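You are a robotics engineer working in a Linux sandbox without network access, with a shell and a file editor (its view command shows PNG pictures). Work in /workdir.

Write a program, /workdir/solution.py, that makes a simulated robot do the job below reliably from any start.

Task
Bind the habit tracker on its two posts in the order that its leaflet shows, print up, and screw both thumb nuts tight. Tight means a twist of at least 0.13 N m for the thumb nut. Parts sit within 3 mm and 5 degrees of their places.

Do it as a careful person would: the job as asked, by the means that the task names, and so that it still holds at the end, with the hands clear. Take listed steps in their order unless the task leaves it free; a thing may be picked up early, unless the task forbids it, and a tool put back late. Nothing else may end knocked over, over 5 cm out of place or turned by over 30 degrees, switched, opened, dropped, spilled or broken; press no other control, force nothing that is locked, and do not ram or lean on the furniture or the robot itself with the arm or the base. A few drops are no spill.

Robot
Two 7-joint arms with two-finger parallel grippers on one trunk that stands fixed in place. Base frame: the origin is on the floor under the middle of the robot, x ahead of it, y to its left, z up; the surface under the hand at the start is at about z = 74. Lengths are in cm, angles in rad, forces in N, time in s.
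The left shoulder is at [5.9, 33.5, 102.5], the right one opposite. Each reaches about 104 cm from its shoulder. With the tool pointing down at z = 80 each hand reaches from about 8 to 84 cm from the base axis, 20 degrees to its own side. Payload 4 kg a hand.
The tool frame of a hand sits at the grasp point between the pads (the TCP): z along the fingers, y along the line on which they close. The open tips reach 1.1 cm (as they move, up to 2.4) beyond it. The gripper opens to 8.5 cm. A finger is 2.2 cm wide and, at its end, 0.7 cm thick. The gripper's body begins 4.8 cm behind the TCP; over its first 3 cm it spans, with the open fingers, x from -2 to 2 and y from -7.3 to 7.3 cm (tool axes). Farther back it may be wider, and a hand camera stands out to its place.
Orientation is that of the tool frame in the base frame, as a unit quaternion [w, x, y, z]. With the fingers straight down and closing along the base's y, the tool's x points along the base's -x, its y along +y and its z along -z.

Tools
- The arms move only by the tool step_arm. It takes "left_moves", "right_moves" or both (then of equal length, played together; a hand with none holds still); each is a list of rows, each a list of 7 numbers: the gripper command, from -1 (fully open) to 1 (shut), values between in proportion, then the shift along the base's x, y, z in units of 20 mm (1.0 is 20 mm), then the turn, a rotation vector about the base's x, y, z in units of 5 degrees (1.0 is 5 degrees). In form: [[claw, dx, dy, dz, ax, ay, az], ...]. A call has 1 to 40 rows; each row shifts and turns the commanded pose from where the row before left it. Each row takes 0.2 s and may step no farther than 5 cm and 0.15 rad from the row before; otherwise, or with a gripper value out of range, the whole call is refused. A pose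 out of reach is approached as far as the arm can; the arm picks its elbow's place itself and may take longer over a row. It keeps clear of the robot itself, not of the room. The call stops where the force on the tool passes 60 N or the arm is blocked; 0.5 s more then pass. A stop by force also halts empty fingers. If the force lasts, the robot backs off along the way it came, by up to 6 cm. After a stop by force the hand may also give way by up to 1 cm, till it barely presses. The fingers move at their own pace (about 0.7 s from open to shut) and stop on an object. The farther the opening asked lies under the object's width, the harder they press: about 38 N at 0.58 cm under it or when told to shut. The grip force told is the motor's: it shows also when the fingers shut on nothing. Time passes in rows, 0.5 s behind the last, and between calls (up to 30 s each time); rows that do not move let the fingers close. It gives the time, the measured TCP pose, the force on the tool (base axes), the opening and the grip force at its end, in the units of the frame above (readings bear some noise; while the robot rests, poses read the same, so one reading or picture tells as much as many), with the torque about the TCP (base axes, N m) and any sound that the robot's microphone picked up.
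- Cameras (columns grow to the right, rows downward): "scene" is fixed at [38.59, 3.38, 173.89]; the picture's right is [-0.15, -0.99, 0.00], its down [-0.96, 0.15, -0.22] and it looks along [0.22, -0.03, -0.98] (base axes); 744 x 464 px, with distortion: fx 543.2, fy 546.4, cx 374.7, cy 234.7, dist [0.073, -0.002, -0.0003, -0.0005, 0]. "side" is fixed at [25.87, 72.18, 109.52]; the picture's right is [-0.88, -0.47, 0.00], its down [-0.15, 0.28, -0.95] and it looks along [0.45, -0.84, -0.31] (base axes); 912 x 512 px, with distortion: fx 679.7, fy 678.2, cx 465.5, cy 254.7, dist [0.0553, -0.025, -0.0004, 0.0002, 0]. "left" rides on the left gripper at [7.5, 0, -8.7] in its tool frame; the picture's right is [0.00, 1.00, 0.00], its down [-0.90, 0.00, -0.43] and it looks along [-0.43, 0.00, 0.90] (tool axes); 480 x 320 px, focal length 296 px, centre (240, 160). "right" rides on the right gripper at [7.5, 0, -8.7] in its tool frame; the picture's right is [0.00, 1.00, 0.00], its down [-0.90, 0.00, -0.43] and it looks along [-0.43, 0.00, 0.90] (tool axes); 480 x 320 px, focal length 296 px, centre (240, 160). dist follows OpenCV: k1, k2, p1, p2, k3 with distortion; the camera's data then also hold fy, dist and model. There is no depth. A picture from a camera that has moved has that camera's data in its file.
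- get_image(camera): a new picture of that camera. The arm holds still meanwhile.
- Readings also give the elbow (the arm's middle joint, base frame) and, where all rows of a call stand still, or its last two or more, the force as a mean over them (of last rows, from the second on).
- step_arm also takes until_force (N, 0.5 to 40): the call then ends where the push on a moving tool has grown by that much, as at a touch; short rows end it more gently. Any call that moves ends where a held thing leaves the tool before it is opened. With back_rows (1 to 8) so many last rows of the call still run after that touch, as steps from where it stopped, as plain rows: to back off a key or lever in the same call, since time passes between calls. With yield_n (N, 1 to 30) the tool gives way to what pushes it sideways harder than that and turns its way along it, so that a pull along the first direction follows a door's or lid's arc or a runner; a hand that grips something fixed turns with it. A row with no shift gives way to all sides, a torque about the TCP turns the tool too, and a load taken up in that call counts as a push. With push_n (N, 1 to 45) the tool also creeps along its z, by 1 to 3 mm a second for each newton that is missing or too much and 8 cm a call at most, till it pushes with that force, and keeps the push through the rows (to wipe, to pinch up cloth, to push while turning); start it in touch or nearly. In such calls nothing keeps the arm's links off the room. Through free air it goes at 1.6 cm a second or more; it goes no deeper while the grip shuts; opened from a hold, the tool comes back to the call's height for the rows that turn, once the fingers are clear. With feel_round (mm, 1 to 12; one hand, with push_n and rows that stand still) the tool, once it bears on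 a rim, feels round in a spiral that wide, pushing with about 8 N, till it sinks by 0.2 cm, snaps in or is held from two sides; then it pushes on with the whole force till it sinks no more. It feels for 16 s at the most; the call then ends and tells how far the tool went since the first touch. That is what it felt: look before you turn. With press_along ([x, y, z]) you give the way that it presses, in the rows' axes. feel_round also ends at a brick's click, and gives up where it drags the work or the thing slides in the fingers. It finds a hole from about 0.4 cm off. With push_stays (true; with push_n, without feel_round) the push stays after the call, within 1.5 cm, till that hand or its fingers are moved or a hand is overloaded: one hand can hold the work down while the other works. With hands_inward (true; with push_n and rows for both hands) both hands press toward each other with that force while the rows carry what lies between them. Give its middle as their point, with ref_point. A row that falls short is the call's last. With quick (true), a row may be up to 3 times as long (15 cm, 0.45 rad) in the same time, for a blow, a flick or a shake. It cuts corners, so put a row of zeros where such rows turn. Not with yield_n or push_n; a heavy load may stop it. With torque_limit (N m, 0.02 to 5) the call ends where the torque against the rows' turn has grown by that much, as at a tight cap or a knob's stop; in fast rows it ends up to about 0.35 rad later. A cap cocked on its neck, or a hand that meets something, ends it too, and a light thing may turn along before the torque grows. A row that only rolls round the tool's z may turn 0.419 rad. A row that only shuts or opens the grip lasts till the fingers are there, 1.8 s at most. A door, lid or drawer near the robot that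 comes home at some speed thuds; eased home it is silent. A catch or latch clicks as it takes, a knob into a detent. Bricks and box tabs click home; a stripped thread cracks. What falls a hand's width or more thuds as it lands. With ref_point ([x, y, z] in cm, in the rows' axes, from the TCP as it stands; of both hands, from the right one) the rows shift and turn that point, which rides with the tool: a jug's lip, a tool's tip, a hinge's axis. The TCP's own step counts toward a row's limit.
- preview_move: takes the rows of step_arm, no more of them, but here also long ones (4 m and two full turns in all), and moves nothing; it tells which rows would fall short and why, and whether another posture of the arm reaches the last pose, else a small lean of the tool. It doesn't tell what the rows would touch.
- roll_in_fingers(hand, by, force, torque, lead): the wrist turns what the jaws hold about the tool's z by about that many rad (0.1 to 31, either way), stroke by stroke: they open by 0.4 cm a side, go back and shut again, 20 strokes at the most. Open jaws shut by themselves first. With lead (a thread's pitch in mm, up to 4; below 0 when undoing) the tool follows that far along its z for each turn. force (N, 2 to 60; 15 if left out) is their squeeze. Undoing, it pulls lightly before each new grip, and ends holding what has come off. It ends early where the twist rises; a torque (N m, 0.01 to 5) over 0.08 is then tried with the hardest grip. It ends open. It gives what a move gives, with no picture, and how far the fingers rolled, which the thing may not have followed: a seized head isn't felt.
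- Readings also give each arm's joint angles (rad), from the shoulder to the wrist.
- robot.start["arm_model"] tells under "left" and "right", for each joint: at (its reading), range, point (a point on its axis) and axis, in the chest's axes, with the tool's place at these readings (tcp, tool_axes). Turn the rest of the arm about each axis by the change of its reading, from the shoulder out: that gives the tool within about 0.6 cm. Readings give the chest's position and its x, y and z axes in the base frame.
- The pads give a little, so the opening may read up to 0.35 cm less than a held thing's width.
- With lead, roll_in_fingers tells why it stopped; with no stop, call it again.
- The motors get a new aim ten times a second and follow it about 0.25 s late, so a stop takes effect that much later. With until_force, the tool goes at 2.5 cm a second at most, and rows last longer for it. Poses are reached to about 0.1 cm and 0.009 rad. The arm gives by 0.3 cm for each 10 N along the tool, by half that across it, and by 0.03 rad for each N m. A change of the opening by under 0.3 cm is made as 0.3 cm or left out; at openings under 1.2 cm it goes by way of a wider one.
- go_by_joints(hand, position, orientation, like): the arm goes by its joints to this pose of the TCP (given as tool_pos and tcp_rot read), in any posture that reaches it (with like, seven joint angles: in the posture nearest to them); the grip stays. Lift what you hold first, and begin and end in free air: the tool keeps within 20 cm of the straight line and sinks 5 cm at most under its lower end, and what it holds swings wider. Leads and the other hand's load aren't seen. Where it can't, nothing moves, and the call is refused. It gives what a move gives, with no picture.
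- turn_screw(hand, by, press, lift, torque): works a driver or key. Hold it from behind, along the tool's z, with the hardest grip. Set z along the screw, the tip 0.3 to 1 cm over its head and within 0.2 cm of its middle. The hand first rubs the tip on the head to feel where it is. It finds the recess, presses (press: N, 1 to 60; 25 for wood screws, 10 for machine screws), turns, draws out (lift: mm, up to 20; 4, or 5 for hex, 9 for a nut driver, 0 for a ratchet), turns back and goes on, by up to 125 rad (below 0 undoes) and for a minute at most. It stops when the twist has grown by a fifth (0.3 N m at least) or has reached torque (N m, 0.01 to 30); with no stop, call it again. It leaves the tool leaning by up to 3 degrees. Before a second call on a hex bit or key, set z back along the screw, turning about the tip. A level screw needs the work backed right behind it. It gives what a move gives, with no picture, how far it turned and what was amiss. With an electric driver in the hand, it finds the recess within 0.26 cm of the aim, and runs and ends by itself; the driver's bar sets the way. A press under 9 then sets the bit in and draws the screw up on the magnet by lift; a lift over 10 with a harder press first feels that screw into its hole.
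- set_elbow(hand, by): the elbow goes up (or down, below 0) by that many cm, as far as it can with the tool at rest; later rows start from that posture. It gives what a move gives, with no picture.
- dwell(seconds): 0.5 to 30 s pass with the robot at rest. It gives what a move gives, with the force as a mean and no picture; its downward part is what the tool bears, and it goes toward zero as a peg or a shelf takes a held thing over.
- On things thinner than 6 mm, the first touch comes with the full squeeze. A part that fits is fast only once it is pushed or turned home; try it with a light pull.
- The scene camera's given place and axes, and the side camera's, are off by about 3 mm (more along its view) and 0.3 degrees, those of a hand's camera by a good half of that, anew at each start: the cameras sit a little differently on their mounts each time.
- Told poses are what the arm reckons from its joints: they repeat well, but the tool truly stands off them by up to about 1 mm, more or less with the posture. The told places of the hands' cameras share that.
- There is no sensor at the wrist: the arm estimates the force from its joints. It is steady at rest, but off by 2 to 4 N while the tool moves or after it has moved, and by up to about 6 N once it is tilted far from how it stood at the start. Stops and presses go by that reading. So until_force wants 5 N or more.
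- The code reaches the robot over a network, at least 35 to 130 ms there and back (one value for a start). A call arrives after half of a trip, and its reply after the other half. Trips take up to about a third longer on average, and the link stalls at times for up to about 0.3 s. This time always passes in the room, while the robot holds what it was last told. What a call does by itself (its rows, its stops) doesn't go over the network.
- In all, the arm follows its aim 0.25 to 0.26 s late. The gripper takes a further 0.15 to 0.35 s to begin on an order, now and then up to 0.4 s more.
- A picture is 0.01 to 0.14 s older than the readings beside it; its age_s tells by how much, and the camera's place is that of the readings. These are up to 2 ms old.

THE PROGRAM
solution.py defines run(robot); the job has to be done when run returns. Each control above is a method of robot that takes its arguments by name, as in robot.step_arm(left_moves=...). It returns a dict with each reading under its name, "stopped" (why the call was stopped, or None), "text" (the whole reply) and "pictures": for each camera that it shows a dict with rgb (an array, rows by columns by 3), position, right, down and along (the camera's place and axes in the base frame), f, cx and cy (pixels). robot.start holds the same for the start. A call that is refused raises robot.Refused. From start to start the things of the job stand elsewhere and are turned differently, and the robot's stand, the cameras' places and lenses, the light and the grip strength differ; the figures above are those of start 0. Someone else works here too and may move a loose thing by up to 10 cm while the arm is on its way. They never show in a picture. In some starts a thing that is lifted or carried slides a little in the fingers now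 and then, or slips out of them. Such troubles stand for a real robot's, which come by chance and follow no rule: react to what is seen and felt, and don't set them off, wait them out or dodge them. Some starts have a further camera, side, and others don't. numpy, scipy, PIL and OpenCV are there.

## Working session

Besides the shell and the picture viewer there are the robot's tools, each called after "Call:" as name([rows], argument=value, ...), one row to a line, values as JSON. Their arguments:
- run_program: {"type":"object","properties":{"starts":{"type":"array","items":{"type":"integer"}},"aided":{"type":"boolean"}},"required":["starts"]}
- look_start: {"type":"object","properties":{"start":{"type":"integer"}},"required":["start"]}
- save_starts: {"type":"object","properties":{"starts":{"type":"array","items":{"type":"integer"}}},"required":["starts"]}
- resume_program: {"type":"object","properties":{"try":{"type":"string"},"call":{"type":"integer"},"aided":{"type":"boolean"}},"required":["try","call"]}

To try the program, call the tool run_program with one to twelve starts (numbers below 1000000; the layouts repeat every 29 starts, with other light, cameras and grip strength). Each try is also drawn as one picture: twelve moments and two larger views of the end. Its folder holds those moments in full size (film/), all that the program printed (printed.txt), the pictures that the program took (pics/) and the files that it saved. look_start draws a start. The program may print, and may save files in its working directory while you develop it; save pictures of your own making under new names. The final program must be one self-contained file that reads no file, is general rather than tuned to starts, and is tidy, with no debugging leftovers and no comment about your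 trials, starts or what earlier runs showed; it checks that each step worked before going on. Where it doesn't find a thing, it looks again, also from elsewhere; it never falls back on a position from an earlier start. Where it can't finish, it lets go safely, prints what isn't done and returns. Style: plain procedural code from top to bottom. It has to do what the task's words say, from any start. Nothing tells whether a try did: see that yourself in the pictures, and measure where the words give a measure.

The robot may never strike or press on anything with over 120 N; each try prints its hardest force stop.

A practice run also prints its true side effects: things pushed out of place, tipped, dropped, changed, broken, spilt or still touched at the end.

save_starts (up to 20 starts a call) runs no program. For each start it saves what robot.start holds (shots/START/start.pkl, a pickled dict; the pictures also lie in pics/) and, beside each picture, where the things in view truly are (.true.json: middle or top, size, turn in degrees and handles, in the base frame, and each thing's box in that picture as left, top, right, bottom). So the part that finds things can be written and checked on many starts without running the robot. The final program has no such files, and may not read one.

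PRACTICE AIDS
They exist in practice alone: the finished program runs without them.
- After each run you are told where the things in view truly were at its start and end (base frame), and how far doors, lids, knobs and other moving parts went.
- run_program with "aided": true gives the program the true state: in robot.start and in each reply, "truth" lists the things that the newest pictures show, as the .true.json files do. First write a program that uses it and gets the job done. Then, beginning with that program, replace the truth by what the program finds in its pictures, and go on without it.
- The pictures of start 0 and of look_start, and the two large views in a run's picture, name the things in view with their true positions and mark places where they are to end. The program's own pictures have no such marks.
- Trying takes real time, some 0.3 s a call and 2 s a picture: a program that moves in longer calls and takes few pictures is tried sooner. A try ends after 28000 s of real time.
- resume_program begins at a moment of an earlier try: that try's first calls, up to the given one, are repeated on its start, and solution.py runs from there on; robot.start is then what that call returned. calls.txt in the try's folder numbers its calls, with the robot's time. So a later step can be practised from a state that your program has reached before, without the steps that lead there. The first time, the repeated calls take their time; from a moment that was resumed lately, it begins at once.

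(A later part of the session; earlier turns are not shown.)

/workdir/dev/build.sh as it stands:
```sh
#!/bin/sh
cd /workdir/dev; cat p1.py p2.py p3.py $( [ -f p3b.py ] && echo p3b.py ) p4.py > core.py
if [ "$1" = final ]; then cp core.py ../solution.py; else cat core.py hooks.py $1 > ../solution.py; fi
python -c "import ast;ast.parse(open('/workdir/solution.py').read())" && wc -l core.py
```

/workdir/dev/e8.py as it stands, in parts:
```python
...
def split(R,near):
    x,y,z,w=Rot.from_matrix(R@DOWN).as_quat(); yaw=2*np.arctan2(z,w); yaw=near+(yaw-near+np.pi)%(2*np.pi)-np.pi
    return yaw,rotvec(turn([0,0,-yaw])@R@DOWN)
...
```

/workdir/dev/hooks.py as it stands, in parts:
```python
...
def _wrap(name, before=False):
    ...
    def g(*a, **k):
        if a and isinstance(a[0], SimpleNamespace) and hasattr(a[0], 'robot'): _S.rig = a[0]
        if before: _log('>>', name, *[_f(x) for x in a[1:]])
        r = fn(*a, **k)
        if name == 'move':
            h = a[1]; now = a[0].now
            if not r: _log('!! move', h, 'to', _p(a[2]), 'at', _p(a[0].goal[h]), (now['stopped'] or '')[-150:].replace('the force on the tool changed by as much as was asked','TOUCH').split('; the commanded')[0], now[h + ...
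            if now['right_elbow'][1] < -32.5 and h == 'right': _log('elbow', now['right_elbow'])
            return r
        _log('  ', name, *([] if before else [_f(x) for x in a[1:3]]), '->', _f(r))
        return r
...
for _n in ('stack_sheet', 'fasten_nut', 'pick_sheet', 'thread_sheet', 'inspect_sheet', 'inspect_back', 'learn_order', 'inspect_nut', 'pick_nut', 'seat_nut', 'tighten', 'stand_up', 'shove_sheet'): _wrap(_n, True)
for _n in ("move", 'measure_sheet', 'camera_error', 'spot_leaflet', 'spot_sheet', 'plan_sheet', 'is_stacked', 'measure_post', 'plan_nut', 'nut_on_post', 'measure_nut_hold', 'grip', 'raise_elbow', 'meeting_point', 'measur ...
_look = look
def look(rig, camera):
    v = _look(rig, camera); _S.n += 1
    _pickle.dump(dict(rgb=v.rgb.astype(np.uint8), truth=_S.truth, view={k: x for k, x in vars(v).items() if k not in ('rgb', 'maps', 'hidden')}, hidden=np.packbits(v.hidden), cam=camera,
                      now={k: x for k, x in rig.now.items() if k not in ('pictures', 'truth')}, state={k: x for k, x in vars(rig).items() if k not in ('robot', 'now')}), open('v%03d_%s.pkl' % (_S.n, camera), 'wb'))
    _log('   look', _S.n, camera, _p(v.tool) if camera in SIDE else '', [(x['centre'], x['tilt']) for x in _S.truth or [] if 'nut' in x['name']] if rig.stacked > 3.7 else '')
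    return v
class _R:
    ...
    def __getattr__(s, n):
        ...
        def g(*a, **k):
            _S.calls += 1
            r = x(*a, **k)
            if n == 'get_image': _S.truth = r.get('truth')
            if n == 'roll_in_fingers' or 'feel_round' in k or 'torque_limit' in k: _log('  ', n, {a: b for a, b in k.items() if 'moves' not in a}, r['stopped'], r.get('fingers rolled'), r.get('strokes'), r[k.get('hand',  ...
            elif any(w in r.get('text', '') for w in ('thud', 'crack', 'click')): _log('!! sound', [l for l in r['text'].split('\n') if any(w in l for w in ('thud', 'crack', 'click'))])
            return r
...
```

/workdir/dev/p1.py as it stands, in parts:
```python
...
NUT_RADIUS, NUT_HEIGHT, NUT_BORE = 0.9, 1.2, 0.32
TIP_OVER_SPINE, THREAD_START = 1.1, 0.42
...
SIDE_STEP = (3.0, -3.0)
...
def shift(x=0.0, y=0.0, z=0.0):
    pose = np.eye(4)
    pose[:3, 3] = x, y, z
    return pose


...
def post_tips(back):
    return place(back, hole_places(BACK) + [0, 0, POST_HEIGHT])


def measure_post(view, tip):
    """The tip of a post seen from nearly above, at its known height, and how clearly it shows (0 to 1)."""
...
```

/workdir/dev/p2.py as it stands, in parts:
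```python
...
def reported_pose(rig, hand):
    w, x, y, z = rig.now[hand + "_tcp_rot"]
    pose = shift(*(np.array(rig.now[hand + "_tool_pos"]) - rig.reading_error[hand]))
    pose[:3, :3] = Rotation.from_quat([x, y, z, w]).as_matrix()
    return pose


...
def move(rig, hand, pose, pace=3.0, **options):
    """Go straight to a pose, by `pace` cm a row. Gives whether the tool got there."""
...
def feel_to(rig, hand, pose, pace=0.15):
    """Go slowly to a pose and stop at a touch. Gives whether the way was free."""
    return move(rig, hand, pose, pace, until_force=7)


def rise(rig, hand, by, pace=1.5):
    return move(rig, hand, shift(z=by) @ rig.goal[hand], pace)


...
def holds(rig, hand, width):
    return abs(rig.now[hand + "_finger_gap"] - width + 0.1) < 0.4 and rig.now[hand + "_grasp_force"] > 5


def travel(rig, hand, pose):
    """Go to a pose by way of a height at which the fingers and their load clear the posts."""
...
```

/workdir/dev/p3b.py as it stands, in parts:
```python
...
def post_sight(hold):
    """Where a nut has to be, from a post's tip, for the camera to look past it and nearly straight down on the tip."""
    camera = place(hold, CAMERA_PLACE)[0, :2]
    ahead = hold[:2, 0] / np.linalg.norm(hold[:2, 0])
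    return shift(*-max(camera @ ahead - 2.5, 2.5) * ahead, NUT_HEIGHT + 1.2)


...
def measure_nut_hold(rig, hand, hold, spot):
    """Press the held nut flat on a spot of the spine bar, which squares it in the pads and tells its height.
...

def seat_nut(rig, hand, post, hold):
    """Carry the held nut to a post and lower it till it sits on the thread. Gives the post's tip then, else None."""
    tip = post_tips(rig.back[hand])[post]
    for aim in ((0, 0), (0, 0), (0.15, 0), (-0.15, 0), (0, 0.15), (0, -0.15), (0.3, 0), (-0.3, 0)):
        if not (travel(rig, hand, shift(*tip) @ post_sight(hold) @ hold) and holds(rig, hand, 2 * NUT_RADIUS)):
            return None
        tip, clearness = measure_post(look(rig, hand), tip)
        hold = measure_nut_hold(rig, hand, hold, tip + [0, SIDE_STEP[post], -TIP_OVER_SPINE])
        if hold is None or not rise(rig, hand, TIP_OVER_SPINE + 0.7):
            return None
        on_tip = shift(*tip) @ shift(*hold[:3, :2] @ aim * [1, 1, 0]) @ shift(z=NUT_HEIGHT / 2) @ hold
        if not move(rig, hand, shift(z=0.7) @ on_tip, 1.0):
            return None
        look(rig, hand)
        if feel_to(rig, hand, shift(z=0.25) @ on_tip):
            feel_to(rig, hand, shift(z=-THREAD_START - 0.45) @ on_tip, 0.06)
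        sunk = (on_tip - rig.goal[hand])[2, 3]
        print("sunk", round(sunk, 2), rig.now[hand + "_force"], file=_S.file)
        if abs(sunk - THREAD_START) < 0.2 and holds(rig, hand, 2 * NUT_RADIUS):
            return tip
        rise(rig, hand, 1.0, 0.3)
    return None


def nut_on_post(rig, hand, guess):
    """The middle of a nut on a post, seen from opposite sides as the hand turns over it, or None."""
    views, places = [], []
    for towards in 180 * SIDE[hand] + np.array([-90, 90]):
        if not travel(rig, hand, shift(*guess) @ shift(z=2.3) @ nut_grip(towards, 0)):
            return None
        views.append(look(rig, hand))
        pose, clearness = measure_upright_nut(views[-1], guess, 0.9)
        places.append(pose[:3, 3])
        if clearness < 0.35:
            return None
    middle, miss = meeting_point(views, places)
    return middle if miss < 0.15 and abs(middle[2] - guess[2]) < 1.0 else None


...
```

```bash
cd /workdir; cut -c1-200 runs/015_start0/log.txt | head -150
```

```text
 416.4 c0 >> fasten_nut 0
 419.2 c2    look 1 right (55.97 -0.78 98.91 h89.8 t0.3) [([74.9, -1.2, 75.4], 0), ([73.7, -5.9, 75.4], 0)]
 419.2 c2 >> inspect_nut [75.0, -1.38, 75.17]
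 421.4 c4    look 2 right (69.95 -4.36 83.76 h67.6 t15.0) [([74.9, -1.2, 75.4], 0), ([73.7, -5.9, 75.4], 0)]
 421.4 c4    measure_upright_nut [75.0, -1.38, 75.17] 3.00 -> [(74.82 -1.25 75.17 h0.0 t0.0) 0.92]
 422.8 c6    look 3 right (76.40 -6.99 83.60 h67.7 t14.9) [([74.9, -1.2, 75.4], 0), ([73.7, -5.9, 75.4], 0)]
 422.8 c6    measure_upright_nut [74.82, -1.25, 75.17] 1.60 -> [(74.79 -1.26 75.17 h0.0 t0.0) 0.90]
 422.8 c6    meeting_point [[74.82, -1.25, 75.17] [74.79, -1.26, 75.17]] -> [[74.81, -1.25, 75.23] 0.01]
 422.8 c6    inspect_nut -> [_ (74.81 -1.25 75.23 h0.0 t0.0)]
 422.8 c6    plan_nut 0 _ -> [right (74.42 -1.25 77.58 h-0.0 t15.0) (-0.38 -0.00 2.35 h0.0 t15.0)]
 422.8 c6 >> pick_nut right (74.81 -1.25 75.23 h0.0 t0.0) (74.42 -1.25 77.58 h-0.0 t15.0)
 427.1 c8    grip right 2.80 -> 2.81
 427.1 c9    look 4 right (74.40 -1.19 83.89 h0.3 t15.2) [([74.9, -1.2, 75.4], 0), ([73.7, -5.9, 75.4], 0)]
 427.1 c9    measure_upright_nut [74.81, -1.25, 75.23] 0.80 -> [(74.84 -1.26 75.23 h0.0 t0.0) 0.87]
 433.8 c12    grip right 0.00 -> 1.84
 434.9 c13    pick_nut -> True
 434.9 c13 >> seat_nut right 0 (-0.38 -0.00 2.35 h0.0 t15.0)
 438.4 c16    look 5 right (67.03 -7.56 84.63 h-0.2 t15.2) [([67.4, -7.5, 82.4], 0), ([73.7, -5.9, 75.4], 0)]
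 438.4 c16    measure_post [69.81, -7.38, 79.88] -> [[69.86, -7.46, 79.88] 0.89]
 445.6 c19 !! move right to (69.47 -4.46 80.73 h0.0 t15.0) at (69.46 -4.42 81.61 h-0.3 t14.6) ow 18 (right hand): TOUCH [0.6, -1.7, 2.2] gap 1.84 elbow [33.71, -10.32, 124.47]
 445.6 c20    look 6 right (69.46 -4.42 81.59 h-0.2 t14.8) [([69.8, -4.3, 79.4], 0), ([73.7, -5.9, 75.4], 0)]
 445.6 c20    measure_upright_nut [69.83, -4.42, 79.38] 0.70 -> [(69.75 -4.42 79.38 h0.0 t0.0) 0.64]
 445.6 c20    measure_nut_hold right (-0.38 -0.00 2.35 h0.0 t15.0) -> (-0.30 0.00 2.21 h-0.2 t14.8)
 448.4 c23    look 7 right (69.49 -7.48 83.38 h-0.2 t14.8) [([69.8, -7.4, 81.2], 0), ([73.7, -5.9, 75.4], 0)]
sunk 0.87 [-1.0, -2.0, 6.8]
 458.5 c29    look 8 right (67.16 -7.33 84.46 h-0.2 t14.8) [([67.5, -7.2, 82.3], 1), ([73.7, -5.9, 75.4], 0)]
 458.5 c29    measure_post [69.86, -7.46, 79.88] -> [[69.85, -7.53, 79.88] 0.77]
 465.4 c32 !! move right to (69.55 -4.52 80.59 h-0.2 t14.8) at (69.52 -4.67 81.57 h-0.3 t14.6) ow 16 (right hand): TOUCH [0.1, -1.3, 1.3] gap 1.84 elbow [33.89, -10.73, 124.71]
 465.4 c33    look 9 right (69.49 -4.65 81.60 h-0.2 t14.7) [([69.8, -4.5, 79.4], 0), ([73.7, -5.9, 75.4], 0)]
 465.4 c33    measure_upright_nut [69.79, -4.66, 79.38] 0.70 -> [(69.78 -4.65 79.38 h0.0 t0.0) 0.64]
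 465.4 c33    measure_nut_hold right (-0.30 0.00 2.21 h-0.2 t14.8) -> (-0.28 -0.00 2.22 h-0.2 t14.7)
 467.8 c36    look 10 right (69.57 -7.45 83.39 h-0.2 t14.8) [([69.9, -7.4, 81.2], 0), ([73.7, -5.9, 75.4], 0)]
sunk 0.87 [-1.6, -2.0, 6.2]
 476.6 c42    look 11 right (67.00 -7.56 84.46 h-0.2 t14.7) [([67.3, -7.5, 82.3], 1), ([73.7, -5.9, 75.4], 0)]
 476.6 c42    measure_post [69.85, -7.53, 79.88] -> [[69.83, -7.54, 79.88] 0.86]
 482.8 c45 !! move right to (69.55 -4.54 80.60 h-0.2 t14.7) at (69.61 -4.54 81.58 h-0.3 t14.6) ow 16 (right hand): TOUCH [0.7, -0.5, 0.7] gap 1.84 elbow [34.1, -10.9, 124.7]
 482.8 c46    look 12 right (69.63 -4.55 81.58 h-0.2 t14.8) [([70.0, -4.5, 79.4], 0), ([73.7, -5.9, 75.4], 0)]
 482.8 c46    measure_upright_nut [69.91, -4.55, 79.38] 0.70 -> [(69.92 -4.55 79.38 h0.0 t0.0) 0.64]
 482.8 c46    measure_nut_hold right (-0.28 -0.00 2.22 h-0.2 t14.7) -> (-0.29 0.01 2.20 h-0.2 t14.8)
 485.0 c49    look 13 right (69.57 -7.58 83.34 h-0.3 t14.7) [([69.9, -7.5, 81.1], 0), ([73.7, -5.9, 75.4], 0)]
 490.9 c51 !! move right to (69.68 -7.53 81.81 h-0.2 t14.8) at (69.66 -7.55 82.28 h-0.3 t14.6) ow 19 (right hand): TOUCH [-0.7, -1.4, 1.3] gap 1.84 elbow [34.19, -12.6, 126.08]
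sunk 0.4 [-0.7, -1.4, 1.3]
 490.9 c51    seat_nut -> [69.83, -7.54, 79.88]
 492.1 c52    grip right 2.80 -> 2.84
 494.8 c54    grip right 8.50 -> 8.48
 494.8 c54 >> tighten 0 [69.83, -7.54, 79.88]
 498.2 c56    look 14 right (69.81 -7.53 84.52 h-89.6 t0.2) [([70.0, -7.5, 80.1], 0), ([73.7, -5.9, 75.4], 0)]
 498.2 c56    measure_upright_nut [69.83, -7.54, 80.06] 0.90 -> [(69.88 -7.61 80.06 h0.0 t0.0) 0.87]
 503.5 c58    look 15 right (69.86 -7.48 84.52 h90.0 t0.0) [([70.0, -7.5, 80.1], 0), ([73.7, -5.9, 75.4], 0)]
 503.5 c58    measure_upright_nut [69.83, -7.54, 80.06] 0.90 -> [(69.89 -7.45 80.06 h0.0 t0.0) 0.80]
 503.5 c58    meeting_point [[69.88, -7.61, 80.06] [69.89, -7.45, 80.06]] -> [[69.89, -7.53, 79.92] 0.01]
 503.5 c58    nut_on_post right [69.83, -7.54, 80.06] -> [69.89, -7.53, 79.92]
 505.2 c59    grip right 2.80 -> 2.81
 512.6 c63    grip right 1.40 -> 1.76
 512.6 c64    roll_in_fingers {'hand': 'right', 'by': 31, 'force': 20, 'torque': 0.2, 'lead': 1.0} None 16.755 6 [69.88, -7.46, 81.75] [0.3, -0.7, -0.9]
 577.5 c65    roll_in_fingers {'hand': 'right', 'by': 31, 'force': 20, 'torque': 0.2, 'lead': 1.0} None 15.533 6 [69.96, -7.46, 81.45] [-0.1, -1.5, 0.7]
 647.7 c66    roll_in_fingers {'hand': 'right', 'by': 31, 'force': 20, 'torque': 0.2, 'lead': 1.0} the twist at the wrist rose to the torque asked for 5.62 4 [69.97, -7.48, 81.4] [-0.6, -1.4, 1.2]
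 688.2 c69    look 16 right (69.75 -7.62 83.88 h-89.9 t0.8) [([69.9, -7.4, 79.5], 0), ([73.7, -5.9, 75.4], 0)]
 688.2 c69    measure_upright_nut [69.89, -7.53, 79.38] 0.90 -> [(69.83 -7.51 79.38 h0.0 t0.0) 0.43]
 693.5 c71    look 17 right (70.03 -7.58 83.83 h90.1 t0.0) [([69.9, -7.4, 79.5], 0), ([73.7, -5.9, 75.4], 0)]
 693.5 c71    measure_upright_nut [69.89, -7.53, 79.38] 0.90 -> [(69.86 -7.47 79.38 h0.0 t0.0) 0.77]
 693.5 c71    meeting_point [[69.83, -7.51, 79.38] [69.86, -7.47, 79.38]] -> [[69.85, -7.49, 79.35] 0.01]
 693.5 c71    nut_on_post right [69.89, -7.53, 79.38] -> [69.85, -7.49, 79.35]
 693.5 c71    tighten -> True
 693.5 c71    fasten_nut -> None
 693.5 c71 TRUTH [([69.9, -7.4, 79.5], 43.0, 0), ([73.7, -5.9, 75.4], -80.0, 0)]
 693.5 c71 >> fasten_nut 1
 697.1 c72 elbow [11.5, -33.08, 144.18]
 698.1 c73 elbow [10.2, -33.29, 144.3]
 700.1 c74    grip right 8.50 -> 8.53
 702.6 c76    look 18 right (55.92 -0.65 98.90 h90.0 t0.7) [([69.9, -7.4, 79.5], 0), ([73.7, -5.9, 75.4], 0)]
 702.6 c76 >> inspect_nut [74.2, -6.18, 75.17]
 705.1 c78    look 19 right (69.10 -9.28 83.81 h67.7 t14.9) [([69.9, -7.4, 79.5], 0), ([73.7, -5.9, 75.4], 0)]
 705.1 c78    measure_upright_nut [74.2, -6.18, 75.17] 3.00 -> [(73.66 -5.94 75.17 h0.0 t0.0) 0.93]
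 706.5 c80    look 20 right (75.64 -11.93 83.82 h67.7 t14.9) [([69.9, -7.4, 79.5], 0), ([73.7, -5.9, 75.4], 0)]
 706.5 c80    measure_upright_nut [73.66, -5.94, 75.17] 1.60 -> [(73.59 -5.93 75.17 h0.0 t0.0) 0.91]
 706.5 c80    meeting_point [[73.66, -5.94, 75.17] [73.59, -5.93, 75.17]] -> [[73.63, -5.94, 75.36] 0.01]
 706.5 c80    inspect_nut -> [_ (73.63 -5.94 75.36 h0.0 t0.0)]
 706.5 c80    plan_nut 1 _ -> [right (73.25 -5.94 77.71 h-0.0 t15.0) (-0.38 -0.00 2.35 h0.0 t15.0)]
 706.5 c80 >> pick_nut right (73.63 -5.94 75.36 h0.0 t0.0) (73.25 -5.94 77.71 h-0.0 t15.0)
 710.4 c82    grip right 2.80 -> 2.76
 710.4 c83    look 21 right (73.13 -5.94 83.95 h-0.1 t14.9) [([69.9, -7.4, 79.5], 0), ([73.7, -5.9, 75.4], 0)]
 710.4 c83    measure_upright_nut [73.63, -5.94, 75.36] 0.80 -> [(73.65 -5.96 75.36 h0.0 t0.0) 0.88]
 716.9 c86    grip right 0.00 -> 1.80
 717.8 c87    pick_nut -> True
 717.8 c87 >> seat_nut right 1 (-0.38 -0.00 2.35 h0.0 t15.0)
 720.4 c90    look 22 right (66.95 2.62 84.67 h-0.1 t15.2) [([69.9, -7.4, 79.5], 0), ([67.4, 2.7, 82.3], 1)]
 720.4 c90    measure_post [69.79, 2.62, 79.88] -> [[69.89, 2.49, 79.88] 0.91]
 726.3 c93 !! move right to (69.51 -0.51 80.73 h0.0 t15.0) at (69.47 -0.46 81.77 h-0.2 t15.1) ow 16 (right hand): TOUCH [0.3, -1.7, 0.8] gap 1.8 elbow [35.99, -13.52, 124.61]
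 726.3 c94    look 23 right (69.51 -0.46 81.82 h-0.1 t15.2) [([70.0, -7.4, 79.5], 0), ([69.9, -0.4, 79.5], 1)]
 726.3 c94    measure_upright_nut [69.9, -0.46, 79.38] 0.70 -> [(69.89 -0.47 79.38 h0.0 t0.0) 0.71]
 726.3 c94    measure_nut_hold right (-0.38 -0.00 2.35 h0.0 t15.0) -> (-0.38 0.01 2.44 h-0.1 t15.2)
 728.6 c97    look 24 right (69.42 2.47 83.53 h-0.1 t15.1) [([70.0, -7.4, 79.5], 0), ([69.9, 2.6, 81.2], 1)]
sunk 0.87 [-1.1, -1.5, 4.1]
 737.3 c103    look 25 right (67.05 2.50 84.70 h-0.2 t15.0) [([69.7, -7.4, 79.7], 3), ([67.4, 2.6, 82.4], 1)]
 737.3 c103    measure_post [69.89, 2.49, 79.88] -> [[69.67, 2.58, 79.88] 0.82]
 742.8 c106 !! move right to (69.29 -0.41 80.82 h-0.1 t15.2) at (69.30 -0.35 81.84 h0.2 t14.9) ow 14 (right hand): TOUCH [0.6, -1.2, 2.6] gap 1.76 elbow [35.9, -13.6, 124.79]
 742.8 c107    look 26 right (69.26 -0.37 81.78 h0.3 t15.2) [([69.9, -7.4, 79.5], 0), ([69.7, -0.3, 79.5], 0)]
 742.8 c107    measure_upright_nut [69.64, -0.37, 79.38] 0.70 -> [(69.59 -0.37 79.38 h0.0 t0.0) 0.68]
 742.8 c107    measure_nut_hold right (-0.38 0.01 2.44 h-0.1 t15.2) -> (-0.33 -0.00 2.40 h0.3 t15.2)
 745.1 c110    look 27 right (69.35 2.61 83.65 h0.2 t15.2) [([69.9, -7.4, 79.5], 0), ([69.7, 2.7, 81.3], 0)]
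sunk 0.87 [0.5, -1.8, 6.2]
 755.5 c116    look 28 right (66.88 2.51 84.61 h0.2 t15.2) [([69.9, -7.4, 79.5], 0), ([67.3, 2.6, 82.3], 2)]
 755.5 c116    measure_post [69.67, 2.58, 79.88] -> [[69.83, 2.57, 79.88] 0.90]
 761.7 c119 !! move right to (69.50 -0.43 80.78 h0.3 t15.2) at (69.61 -0.40 81.79 h0.2 t14.9) ow 17 (right hand): TOUCH [-0.9, -1.1, 2.1] gap 1.76 elbow [36.1, -13.59, 124.49]
 761.7 c120    look 29 right (69.56 -0.43 81.79 h0.2 t15.1) [([69.9, -7.4, 79.5], 0), ([70.0, -0.3, 79.5], 0)]
 761.7 c120    measure_upright_nut [69.89, -0.43, 79.38] 0.70 -> [(69.91 -0.43 79.38 h0.0 t0.0) 0.68]
 761.7 c120    measure_nut_hold right (-0.33 -0.00 2.40 h0.3 t15.2) -> (-0.34 -0.00 2.40 h0.2 t15.1)
 764.2 c123    look 30 right (69.55 2.55 83.50 h0.3 t15.1) [([69.9, -7.4, 79.5], 0), ([70.0, 2.6, 81.2], 0)]
 770.0 c125 !! move right to (69.63 2.57 82.02 h0.2 t15.1) at (69.69 2.67 82.79 h0.2 t15.3) ow 19 (right hand): TOUCH [-0.2, -1.1, 0.4] gap 1.76 elbow [36.0, -12.09, 123.39]
sunk 0.1 [-0.2, -1.1, 0.4]
 772.2 c128    look 31 right (66.97 2.48 84.74 h0.3 t14.9) [([69.9, -7.4, 79.5], 0), ([67.4, 2.6, 82.4], 1)]
 772.2 c128    measure_post [69.83, 2.57, 79.88] -> [[69.81, 2.56, 79.88] 0.93]
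 778.2 c131 !! move right to (69.46 -0.44 80.79 h0.2 t15.1) at (69.48 -0.39 81.80 h0.2 t14.9) ow 16 (right hand): TOUCH [-1.2, -0.7, 0.9] gap 1.76 elbow [36.1, -13.71, 124.6]
 778.2 c132    look 32 right (69.47 -0.40 81.79 h0.2 t15.1) [([69.9, -7.4, 79.5], 0), ([69.9, -0.3, 79.5], 0)]
 778.2 c132    measure_upright_nut [69.82, -0.39, 79.38] 0.70 -> [(69.81 -0.40 79.38 h0.0 t0.0) 0.67]
 778.2 c132    measure_nut_hold right (-0.34 -0.00 2.40 h0.2 t15.1) -> (-0.34 -0.01 2.41 h0.2 t15.1)
 780.5 c135    look 33 right (69.33 2.55 83.60 h0.2 t15.1) [([69.9, -7.4, 79.5], 0), ([69.7, 2.6, 81.3], 0)]
sunk 0.87 [0.8, -1.5, 6.1]
 789.2 c141    look 34 right (66.89 2.47 84.56 h0.2 t15.1) [([69.9, -7.4, 79.5], 0), ([67.3, 2.6, 82.3], 2)]
 789.2 c141    measure_post [69.81, 2.56, 79.88] -> [[69.78, 2.59, 79.88] 0.92]
 795.9 c144 !! move right to (69.44 -0.41 80.79 h0.2 t15.1) at (69.59 -0.30 81.78 h0.2 t14.9) ow 19 (right hand): TOUCH [0.8, -1.1, 1.5] gap 1.76 elbow [36.2, -13.7, 124.51]
 795.9 c145    look 35 right (69.58 -0.35 81.77 h0.2 t15.1) [([69.9, -7.4, 79.5], 0), ([70.0, -0.3, 79.5], 0)]
 795.9 c145    measure_upright_nut [69.92, -0.35, 79.38] 0.70 -> [(69.95 -0.34 79.38 h0.0 t0.0) 0.65]
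 795.9 c145    measure_nut_hold right (-0.34 -0.01 2.41 h0.2 t15.1) -> (-0.37 -0.01 2.39 h0.2 t15.1)
 798.2 c148    look 36 right (69.36 2.49 83.58 h0.2 t15.1) [([69.9, -7.4, 79.5], 0), ([69.8, 2.6, 81.3], 0)]
sunk 0.87 [-0.6, 0.9, 5.5]
 807.1 c154    look 37 right (66.85 2.50 84.61 h0.2 t15.1) [([69.9, -7.5, 79.5], 0), ([67.3, 2.6, 82.3], 2)]
 807.1 c154    measure_post [69.78, 2.59, 79.88] -> [[69.8, 2.42, 79.88] 0.91]
 813.3 c157 !! move right to (69.43 -0.59 80.77 h0.2 t15.1) at (69.49 -0.57 81.80 h0.2 t14.9) ow 17 (right hand): TOUCH [-0.1, -0.8, 1.1] gap 1.76 elbow [36.2, -13.8, 124.71]
 813.3 c158    look 38 right (69.49 -0.59 81.76 h0.2 t15.1) [([69.9, -7.5, 79.5], 0), ([69.9, -0.5, 79.5], 0)]
 813.3 c158    measure_upright_nut [69.86, -0.58, 79.38] 0.70 -> [(69.87 -0.58 79.38 h0.0 t0.0) 0.70]
 813.3 c158    measure_nut_hold right (-0.37 -0.01 2.39 h0.2 t15.1) -> (-0.38 -0.01 2.38 h0.2 t15.1)
 815.8 c161    look 39 right (69.34 2.59 83.45 h0.3 t15.1) [([69.9, -7.5, 79.5], 0), ([69.8, 2.7, 81.2], 0)]
sunk 0.87 [0.5, -2.9, 4.3]
 824.5 c167    look 40 right (66.95 2.37 84.74 h0.1 t15.0) [([69.9, -7.4, 79.5], 1), ([67.3, 2.5, 82.3], 2)]
 824.5 c167    measure_post [69.8, 2.42, 79.88] -> [[69.77, 2.51, 79.88] 0.78]
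 830.0 c170 !! move right to (69.39 -0.50 80.76 h0.2 t15.1) at (69.43 -0.46 82.15 h0.1 t15.4) ow 13 (right hand): TOUCH [-1.2, -0.9, 1.3] gap 1.76 elbow [35.89, -13.81, 124.99]
 830.0 c171    look 41 right (69.47 -0.45 82.13 h0.2 t15.5) [([70.0, -7.4, 79.5], 1), ([69.8, -0.4, 79.7], 1)]
 830.0 c171    measure_upright_nut [69.86, -0.43, 79.38] 0.70 -> [(69.68 -0.43 79.38 h0.0 t0.0) 0.70]
 830.0 c171    measure_nut_hold right (-0.38 -0.01 2.38 h0.2 t15.1) -> (-0.21 -0.02 2.75 h0.2 t15.5)
 832.2 c174    look 42 right (69.78 2.46 83.92 h0.3 t15.1) [([69.9, -7.4, 79.5], 1), ([70.1, 2.5, 81.5], 2)]
 837.0 c176 !! move right to (69.85 2.50 82.36 h0.2 t15.5) at (69.88 2.57 83.20 h0.0 t15.8) ow 15 (right hand): TOUCH [0.3, -1.9, 1.3] gap 1.76 elbow [35.91, -12.4, 123.68]
sunk 0.03 [0.3, -1.9, 1.3]
 839.1 c179    look 43 right (67.04 2.35 84.93 h0.1 t15.3) [([69.9, -7.4, 79.5], 1), ([67.3, 2.4, 82.5], 2)]
 839.1 c179    measure_post [69.77, 2.51, 79.88] -> [[69.79, 2.55, 79.88] 0.90]
 845.8 c182 !! move right to (69.58 -0.46 81.13 h0.2 t15.5) at (69.59 -0.38 82.12 h0.4 t15.5) ow 19 (right hand): TOUCH [0.7, -0.8, 0.4] gap 1.76 elbow [36.01, -13.89, 125.0]
 845.8 c183    look 44 right (69.64 -0.39 82.15 h0.5 t15.7) [([70.0, -7.4, 79.5], 1), ([70.0, -0.3, 79.7], 1)]
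 845.8 c183    measure_upright_nut [69.86, -0.36, 79.38] 0.70 -> [(69.85 -0.37 79.38 h0.0 t0.0) 0.71]
 845.8 c183    measure_nut_hold right (-0.21 -0.02 2.75 h0.2 t15.5) -> (-0.21 -0.02 2.76 h0.5 t15.7)
```

```bash
cd /workdir/dev; python - <<'E'
s=open('p3b.py').read()
a=s.index('def seat_nut('); b=s.index('def nut_on_post(')
s=s[:a]+'''def lower_nut(rig, hand, on_tip):
    """Lower the held nut from just over a post till it bears. Gives how far it went below the post's tip."""
    move(rig, hand, shift(z=0.7) @ on_tip, 1.0)
    look(rig, hand)
    feel_to(rig, hand, shift(z=0.25) @ on_tip)
    for _ in range(2):
        move(rig, hand, shift(z=-THREAD_START - 0.8) @ on_tip, 0.06, until_force=5.5)
        sunk = (on_tip - reported_pose(rig, hand))[2, 3]
        if sunk > THREAD_START - 0.15:
            break
    return sunk


def seat_nut(rig, hand, post, hold):
    """Carry the held nut to a post and set it on the thread. Gives the post's tip if it sits there, else None."""
    tip = post_tips(rig.back[hand])[post]
    for aim in ((0, 0), (0, 0), (0.15, 0), (-0.15, 0), (0, 0.15), (0, -0.15), (0.3, 0), (-0.3, 0)):
        if not (travel(rig, hand, shift(*tip) @ post_sight(hold) @ hold) and holds(rig, hand, 2 * NUT_RADIUS)):
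            return None
        tip, clearness = measure_post(look(rig, hand), tip)
        hold = measure_nut_hold(rig, hand, hold, tip + [0, SIDE_STEP[post], -TIP_OVER_SPINE])
        if hold is None or not rise(rig, hand, TIP_OVER_SPINE + 0.7):
            return None
        sunk = lower_nut(rig, hand, shift(*tip) @ shift(*hold[:2, :2] @ aim, NUT_HEIGHT / 2) @ hold)
        if -0.2 < sunk - THREAD_START < 0.35 and holds(rig, hand, 2 * NUT_RADIUS):
            return tip
        rise(rig, hand, 1.0, 0.3)
    return None


'''+s[b:]
open('p3b.py','w').write(s)
s=open('hooks.py').read()
s=s.replace("'meeting_point', ","'meeting_point', 'lower_nut', ").replace("(now['stopped'] or '')[-150:].replace(","(now['stopped'] or '').replace('stopped in ', '').replace(")
open('hooks.py','w').write(s)
E
cat > sm.py <<'E'
# summary of runs: sm.py RUN
import sys,glob,re
for d in sorted(sum([glob.glob(f'/workdir/runs/{p}*/log.txt') for p in sys.argv[1:]],[])):
    L=open(d).read().split('\n'); t='\n'.join(L); out=[]
    c=lambda p: len(re.findall(p,t))
    print(d.split('/')[-2], L[-2][:12], '|', open(d.replace('log.txt','printed.txt')).read().strip()[:150].replace('\n',' '))
    print('   picks %d/%d thread %d/%d inspNone %d | nuts: insp %d/%d pick %d/%d stand %d sunk %s onpost None %d rolls %s | left %d elbow %d sound %d'%(
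      c('pick_sheet -> True'),c('>> pick_sheet'),c('thread_sheet -> True'),c('>> thread_sheet'),c(r'inspect_sheet -> \[None'),
      c(r'inspect_nut -> \[_'),c('>> inspect_nut'),c('pick_nut -> True'),c('>> pick_nut'),c('>> stand_up'),' '.join(re.findall(r'lower_nut .* -> (\S+)',t)),c('nut_on_post .* -> None'),
      ' '.join(('%.0f'%float(m[1])+('T' if 'torque asked' in m[0] else '' if m[0].strip()=='None' else '?')) for m in re.findall(r"roll_in_fingers \{.*\} (.*) (\S+) \d+ \[.*\] \[",t)),c('left the tool'),c(r'c\d+ elbow'),c('!! sound')))
E
./build.sh
```

```text
1382 core.py
```

Call:
run_program(starts=[1,2,4,13,16,25], aided=true)

```text
start 1: the program ran to its end; ended at 911 s after 383 calls; force stops 0; side effects: none; picture: runs/016_start1/film.png
truly, at the start (base frame, cm): blue page block middle [67.8, 18.6, 75.9], turned -90.0 degrees; blue tab card middle [59.0, -23.8, 75.7], turned -90.0 degrees; orange page block middle [50.2, 18.6, 75.9], turned -90.0 degrees; orange tab card middle [76.6, -23.8, 75.7], turned -90.0 degrees; yellow page block middle [76.6, 18.6, 75.9], turned -90.0 degrees; yellow tab card middle [50.2, -23.8, 75.7], turned -90.0 degrees; green page block middle [59.0, 18.6, 75.9], turned -90.0 degrees; green tab card middle [67.8, -23.8, 75.7], turned -90.0 degrees; starry front cover middle [50.9, -2.4, 75.7], turned -90.0 degrees; spine bar middle [58.4, -2.4, 75.7], turned -90.0 degrees; thumb nut middle [62.2, 0.0, 75.4], turned 72.0 degrees; thumb nut middle [73.0, -12.3, 75.4], turned 23.0 degrees; binding project board middle [63.4, -2.4, 74.8], turned -90.0 degrees
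truly, at the end (base frame, cm): blue page block middle [68.0, -2.4, 75.4], turned -90.0 degrees; blue tab card middle [67.9, -2.8, 75.8], turned -91.0 degrees; orange page block middle [67.9, -2.4, 76.2], turned -90.0 degrees; orange tab card middle [68.0, -2.7, 76.6], turned -91.0 degrees; yellow page block middle [67.9, -2.3, 77.0], turned -90.0 degrees; yellow tab card middle [68.0, -2.7, 77.4], turned -91.0 degrees; green page block middle [67.9, -2.3, 77.8], turned -90.0 degrees; green tab card middle [67.9, -2.6, 78.2], turned -90.0 degrees; starry front cover middle [67.9, -2.2, 78.4], turned -90.0 degrees; spine bar middle [69.9, -2.2, 78.7], turned -91.0 degrees; thumb nut middle [70.0, 2.7, 79.5], turned 92.0 degrees; thumb nut middle [70.0, -7.3, 79.5], turned 29.0 degrees; binding project board middle [63.4, -2.4, 74.8], turned -90.0 degrees; tracker back cover middle [68.0, -2.3, 77.3], turned -90.0 degrees
The habit tracker is bound and both thumb nuts are tight.

start 2: the program ran to its end; ended at 1029 s after 447 calls; force stops 0; side effects: none; picture: runs/016_start2/film.png
truly, at the start (base frame, cm): blue page block middle [67.8, 18.6, 75.9], turned -90.0 degrees; blue tab card middle [59.0, -23.8, 75.7], turned -90.0 degrees; orange page block middle [50.2, 18.6, 75.9], turned -90.0 degrees; orange tab card middle [76.6, -23.8, 75.7], turned -90.0 degrees; yellow page block middle [76.6, 18.6, 75.9], turned -90.0 degrees; yellow tab card middle [50.2, -23.8, 75.7], turned -90.0 degrees; green page block middle [59.0, 18.6, 75.9], turned -90.0 degrees; green tab card middle [67.8, -23.8, 75.7], turned -90.0 degrees; starry front cover middle [50.9, -2.4, 75.7], turned -90.0 degrees; spine bar middle [58.4, -2.4, 75.7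], turned -90.0 degrees; thumb nut middle [77.1, -3.6, 75.4], turned -54.0 degrees; thumb nut middle [75.4, -11.5, 75.4], turned 150.0 degrees; binding project board middle [63.4, -2.4, 74.8], turned -90.0 degrees; tracker back cover middle [67.9, -2.4, 77.3], turned -90.0 degrees
truly, at the end (base frame, cm): blue page block middle [67.9, -2.5, 75.4], turned -90.0 degrees; blue tab card middle [67.8, -2.8, 75.8], turned -90.0 degrees; orange page block middle [67.9, -2.4, 76.2], turned -90.0 degrees; orange tab card middle [67.9, -2.8, 76.6], turned -90.0 degrees; yellow page block middle [67.9, -2.4, 77.0], turned -90.0 degrees; yellow tab card middle [67.8, -2.8, 77.4], turned -90.0 degrees; green page block middle [67.9, -2.5, 77.8], turned -90.0 degrees; green tab card middle [67.8, -2.8, 78.2], turned -90.0 degrees; starry front cover middle [67.9, -2.3, 78.4], turned -90.0 degrees; spine bar middle [69.9, -2.3, 78.7], turned -90.0 degrees; thumb nut middle [69.9, 2.6, 79.5], turned -86.0 degrees; thumb nut middle [69.8, -7.4, 79.5], turned 135.0 degrees; binding project board middle [63.4, -2.4, 74.8], turned -90.0 degrees; tracker back cover middle [67.9, -2.4, 77.3], turned -90.0 degrees
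The habit tracker is bound and both thumb nuts are tight.

start 4: the program ran to its end; ended at 990 s after 429 calls; force stops 0; side effects: none; picture: runs/016_start4/film.png
truly, at the start (base frame, cm): blue page block middle [62.8, 18.6, 75.9], turned -90.0 degrees; blue tab card middle [54.0, -23.8, 75.7], turned -90.0 degrees; orange page block middle [45.2, 18.6, 75.9], turned -90.0 degrees; orange tab card middle [71.6, -23.8, 75.7], turned -90.0 degrees; yellow page block middle [71.6, 18.6, 75.9], turned -90.0 degrees; yellow tab card middle [45.2, -23.8, 75.7], turned -90.0 degrees; green page block middle [54.0, 18.6, 75.9], turned -90.0 degrees; green tab card middle [62.8, -23.8, 75.7], turned -90.0 degrees; starry front cover middle [45.9, -2.4, 75.7], turned -90.0 degrees; spine bar middle [53.4, -2.4, 75.7], turned -90.0 degrees; thumb nut middle [68.3, 4.1, 75.4], turned 121.0 degrees; thumb nut middle [81.0, -26.8, 74.6], turned -104.0 degrees; binding project board middle [58.4, -2.4, 74.8], turned -90.0 degrees; tracker back cover middle [62.9, -2.4, 77.3], turned -90.0 degrees
truly, at the end (base frame, cm): blue page block middle [62.9, -2.3, 75.4], turned -90.0 degrees; blue tab card middle [62.9, -2.7, 75.8], turned -91.0 degrees; orange page block middle [63.0, -2.4, 76.2], turned -90.0 degrees; orange tab card middle [62.9, -2.7, 76.6], turned -91.0 degrees; yellow page block middle [62.8, -2.3, 77.0], turned -90.0 degrees; yellow tab card middle [62.9, -2.7, 77.4], turned -91.0 degrees; green page block middle [63.0, -2.3, 77.8], turned -90.0 degrees; green tab card middle [62.9, -2.7, 78.2], turned -91.0 degrees; starry front cover middle [62.9, -2.3, 78.4], turned -91.0 degrees; spine bar middle [64.9, -2.2,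 78.7], turned -91.0 degrees; thumb nut middle [64.9, 2.7, 79.5], turned 112.0 degrees; thumb nut middle [64.9, -7.3, 79.5], turned -124.0 degrees; binding project board middle [58.4, -2.4, 74.8], turned -90.0 degrees; tracker back cover middle [62.9, -2.3, 77.3], turned -90.0 degrees
The habit tracker is bound and both thumb nuts are tight.

start 13: the program ran to its end; ended at 992 s after 404 calls; force stops 0; side effects: none; picture: runs/016_start13/film.png
truly, at the start (base frame, cm): blue page block middle [67.8, 18.6, 75.9], turned -90.0 degrees; blue tab card middle [59.0, -23.8, 75.7], turned -90.0 degrees; orange page block middle [50.2, 18.6, 75.9], turned -90.0 degrees; orange tab card middle [76.6, -23.8, 75.7], turned -90.0 degrees; yellow page block middle [76.6, 18.6, 75.9], turned -90.0 degrees; yellow tab card middle [50.2, -23.8, 75.7], turned -90.0 degrees; green page block middle [59.0, 18.6, 75.9], turned -90.0 degrees; green tab card middle [67.8, -23.8, 75.7], turned -90.0 degrees; starry front cover middle [50.9, -2.4, 75.7], turned -90.0 degrees; spine bar middle [58.4, -2.4, 75.7], turned -90.0 degrees; thumb nut middle [75.1, -4.6, 75.4], turned -40.0 degrees; thumb nut middle [92.3, -27.9, 74.6], turned 177.0 degrees; binding project board middle [63.4, -2.4, 74.8], turned -90.0 degrees; tracker back cover middle [67.9, -2.4, 77.3], turned -90.0 degrees
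truly, at the end (base frame, cm): blue page block middle [67.9, -2.4, 75.4], turned -90.0 degrees; blue tab card middle [67.9, -2.8, 75.8], turned -90.0 degrees; orange page block middle [67.9, -2.5, 76.2], turned -90.0 degrees; orange tab card middle [67.8, -2.7, 76.6], turned -89.0 degrees; yellow page block middle [67.8, -2.4, 77.0], turned -90.0 degrees; yellow tab card middle [68.0, -2.8, 77.4], turned -90.0 degrees; green page block middle [67.9, -2.3, 77.8], turned -90.0 degrees; green tab card middle [67.9, -2.7, 78.2], turned -90.0 degrees; starry front cover middle [67.9, -2.3, 78.4], turned -90.0 degrees; spine bar middle [69.9, -2.3, 78.7], turned -90.0 degrees; thumb nut middle [69.9, -7.3, 79.5], turned -46.0 degrees; thumb nut middle [69.9, 2.7, 79.5], turned 152.0 degrees; binding project board middle [63.4, -2.4, 74.8], turned -90.0 degrees; tracker back cover middle [67.9, -2.3, 77.3], turned -90.0 degrees
The habit tracker is bound and both thumb nuts are tight.

start 16: the program ran to its end; ended at 1353 s after 623 calls; force stops 0; side effects: none; picture: runs/016_start16/film.png
truly, at the start (base frame, cm): blue page block middle [67.8, 13.6, 75.9], turned -90.0 degrees; blue tab card middle [59.0, -28.8, 75.7], turned -90.0 degrees; orange page block middle [50.2, 13.6, 75.9], turned -90.0 degrees; orange tab card middle [76.6, -28.8, 75.7], turned -90.0 degrees; yellow page block middle [76.6, 13.6, 75.9], turned -90.0 degrees; yellow tab card middle [50.2, -28.8, 75.7], turned -90.0 degrees; green page block middle [59.0, 13.6, 75.9], turned -90.0 degrees; green tab card middle [67.8, -28.8, 75.7], turned -90.0 degrees; starry front cover middle [50.9, -7.4, 75.7], turned -90.0 degrees; spine bar middle [58.4, -7.4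, 75.7], turned -90.0 degrees; thumb nut middle [62.5, -4.0, 75.4], turned -68.0 degrees; thumb nut middle [85.7, -36.6, 74.6], turned -105.0 degrees; binding project board middle [63.4, -7.4, 74.8], turned -90.0 degrees; tracker back cover middle [67.9, -7.4, 77.3], turned -90.0 degrees
truly, at the end (base frame, cm): blue page block middle [67.9, -7.4, 75.4], turned -89.0 degrees; blue tab card middle [68.0, -7.9, 75.8], turned -90.0 degrees; orange page block middle [67.9, -7.5, 76.2], turned -90.0 degrees; orange tab card middle [67.9, -7.8, 76.6], turned -90.0 degrees; yellow page block middle [67.9, -7.4, 77.0], turned -90.0 degrees; yellow tab card middle [67.9, -7.9, 77.4], turned -89.0 degrees; green page block middle [68.0, -7.4, 77.8], turned -89.0 degrees; green tab card middle [67.9, -7.9, 78.2], turned -90.0 degrees; starry front cover middle [68.0, -7.4, 78.4], turned -90.0 degrees; spine bar middle [69.9, -7.3, 78.7], turned -89.0 degrees; thumb nut middle [70.0, -12.4, 79.5], turned -72.0 degrees; thumb nut middle [69.9, -2.4, 79.5], turned -148.0 degrees; binding project board middle [63.4, -7.4, 74.8], turned -90.0 degrees; tracker back cover middle [67.9, -7.4, 77.3], turned -90.0 degrees
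The habit tracker is bound and both thumb nuts are tight.

start 25: the program ran to its end; ended at 1248 s after 651 calls; force stops 0; side effects: none; picture: runs/016_start25/film.png
truly, at the start (base frame, cm): blue page block middle [67.8, 18.6, 75.9], turned -90.0 degrees; blue tab card middle [59.0, -23.8, 75.7], turned -90.0 degrees; orange page block middle [50.2, 18.6, 75.9], turned -90.0 degrees; orange tab card middle [76.6, -23.8, 75.7], turned -90.0 degrees; yellow page block middle [76.6, 18.6, 75.9], turned -90.0 degrees; yellow tab card middle [50.2, -23.8, 75.7], turned -90.0 degrees; green page block middle [59.0, 18.6, 75.9], turned -90.0 degrees; green tab card middle [67.8, -23.8, 75.7], turned -90.0 degrees; starry front cover middle [50.9, -2.4, 75.7], turned -90.0 degrees; spine bar middle [58.4, -2.4, 75.7], turned -90.0 degrees; thumb nut middle [61.9, 8.5, 75.4], turned 175.0 degrees; thumb nut middle [81.6, 6.7, 74.9], turned -92.0 degrees; binding project board middle [63.4, -2.4, 74.8], turned -90.0 degrees; tracker back cover middle [67.9, -2.4, 77.3], turned -90.0 degrees
truly, at the end (base frame, cm): 
Stopped: a thumb nut would not go onto its post. Not done: tighten the second thumb nut.
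The hands could not be drawn back: the right arm can't draw back.
```

```bash
cd /workdir/dev; cp core.py core_v1.py; python sm.py 016; grep -n "fasten_nut\|stand_up\|pick_nut\|inspect_nut ->\|!! move\|elbow" ../runs/016_start25/log.txt | sed -n '/fasten_nut 1/,$p' | cut -c1-210 | head -50
```

```text
016_start1  911.1 c383  | The habit tracker is bound and both thumb nuts are tight.
   picks 10/13 thread 10/10 inspNone 1 | nuts: insp 2/4 pick 2/2 stand 0 sunk 0.47 0.48 onpost None 0 rolls 17 16 6T 17 16 4T | left 0 elbow 16 sound 0
016_start13  991.8 c404  | The habit tracker is bound and both thumb nuts are tight.
   picks 10/14 thread 10/10 inspNone 0 | nuts: insp 2/4 pick 2/2 stand 0 sunk 0.41 0.49 onpost None 1 rolls 17 16 6T 0T 17 16 4T | left 0 elbow 12 sound 0
016_start16 1353.3 c623  | The habit tracker is bound and both thumb nuts are tight.
   picks 10/15 thread 10/10 inspNone 1 | nuts: insp 14/50 pick 2/8 stand 6 sunk 0.47 0.49 onpost None 0 rolls 17 16 5T 17 16 5T | left 0 elbow 43 sound 0
016_start2 1028.6 c447  | The habit tracker is bound and both thumb nuts are tight.
   picks 10/10 thread 10/10 inspNone 0 | nuts: insp 8/22 pick 2/7 stand 5 sunk 0.43 0.54 onpost None 1 rolls 17 16 5T 17 16 5T 0T | left 0 elbow 32 sound 0
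016_start25 1248.3 c651  | Stopped: a thumb nut would not go onto its post. Not done: tighten the second thumb nut. The hands could not be drawn back: the right arm can't draw b
   picks 10/14 thread 10/10 inspNone 0 | nuts: insp 14/59 pick 2/12 stand 11 sunk 0.43 onpost None 0 rolls 17 16 5T | left 0 elbow 48 sound 0
016_start4  989.4 c429  | The habit tracker is bound and both thumb nuts are tight.
   picks 10/16 thread 10/10 inspNone 0 | nuts: insp 2/8 pick 2/2 stand 0 sunk 0.42 0.50 onpost None 0 rolls 17 16 5T 17 16 4T | left 0 elbow 2 sound 0
480: 746.5 c375 >> fasten_nut 1
481: 750.0 c376 elbow [11.29, -33.21, 144.21]
490: 757.0 c381    inspect_nut -> [None None]
495: 759.2 c383    inspect_nut -> [None None]
500: 763.7 c386    inspect_nut -> [None None]
502: 771.6 c389 elbow [10.11, -33.29, 144.39]
504: 776.8 c391 elbow [39.31, -34.5, 128.19]
508: 779.6 c393 elbow [43.81, -33.3, 121.0]
513: 779.6 c394    inspect_nut -> [_ (68.09 -25.93 77.26 h-79.8 t72.5)]
514: 779.6 c394 >> stand_up _ (68.09 -25.93 77.26 h-79.8 t72.5) []
516: 783.4 c396 >> pick_nut right (68.09 -25.93 77.26 h-79.8 t72.5) (68.09 -24.80 79.23 h89.9 t30.0)
521: 786.7 c399    pick_nut -> False
524: 791.3 c402    stand_up -> None
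526: 792.8 c403 elbow [36.8, -34.99, 131.1]
530: 792.8 c404    inspect_nut -> [None None]
531: 795.9 c405 elbow [11.09, -33.2, 144.19]
537: 800.1 c408    inspect_nut -> [None None]
542: 803.0 c410    inspect_nut -> [None None]
547: 807.6 c413    inspect_nut -> [None None]
549: 817.7 c416 elbow [39.8, -34.61, 127.51]
553: 820.4 c418 elbow [44.49, -33.11, 119.5]
558: 820.4 c419    inspect_nut -> [_ (73.55 -25.61 77.88 h-90.1 t72.1)]
559: 820.4 c419 >> stand_up _ (73.55 -25.61 77.88 h-90.1 t72.1) [(68.09 -24.80 79.23 h89.9 t30.0)]
561: 823.3 c421 >> pick_nut right (73.55 -25.61 77.88 h-90.1 t72.1) (73.55 -26.13 79.84 h-90.1 t15.0)
566: 830.6 c424    pick_nut -> False
569: 835.2 c427    stand_up -> None
574: 839.7 c429    inspect_nut -> [None None]
575: 844.6 c430 elbow [11.07, -32.61, 144.21]
581: 848.9 c433    inspect_nut -> [None None]
586: 851.5 c435    inspect_nut -> [None None]
591: 855.7 c438    inspect_nut -> [None None]
593: 865.8 c441 elbow [39.09, -32.7, 128.5]
597: 865.8 c442    inspect_nut -> [None None]
599: 868.5 c443 elbow [34.7, -33.3, 133.3]
603: 871.4 c445 elbow [39.1, -33.0, 128.39]
608: 871.4 c446    inspect_nut -> [_ (63.93 -26.10 76.81 h-101.3 t72.6)]
609: 871.4 c446 >> stand_up _ (63.93 -26.10 76.81 h-101.3 t72.6) [(68.09 -24.80 79.23 h89.9 t30.0) (73.55 -26.13 79.84 h-90.1 t15.0)]
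611: 874.5 c448 >> pick_nut right (63.93 -26.10 76.81 h-101.3 t72.6) (63.94 -24.96 78.78 h89.5 t30.0)
616: 877.7 c451    pick_nut -> False
619: 881.5 c454    stand_up -> None
621: 883.1 c455 elbow [34.0, -33.22, 133.9]
625: 885.8 c457 elbow [38.59, -32.89, 129.11]
630: 885.8 c458    inspect_nut -> [None None]
631: 890.4 c459 elbow [10.8, -32.71, 144.32]
637: 894.5 c462    inspect_nut -> [None None]
642: 897.3 c464    inspect_nut -> [None None]
647: 901.6 c467    inspect_nut -> [None None]
649: 912.2 c470 elbow [39.4, -33.01, 128.1]
657: 915.7 c473    inspect_nut -> [_ (72.29 -25.84 77.06 h-100.2 t71.0)]
658: 915.7 c473 >> stand_up _ (72.29 -25.84 77.06 h-100.2 t71.0) [(68.09 -24.80 79.23 h89.9 t30.0) (73.55 -26.13 79.84 h-90.1 t15.0) (63.94 -24.96 78.78 h89.5 t30.0)]
```

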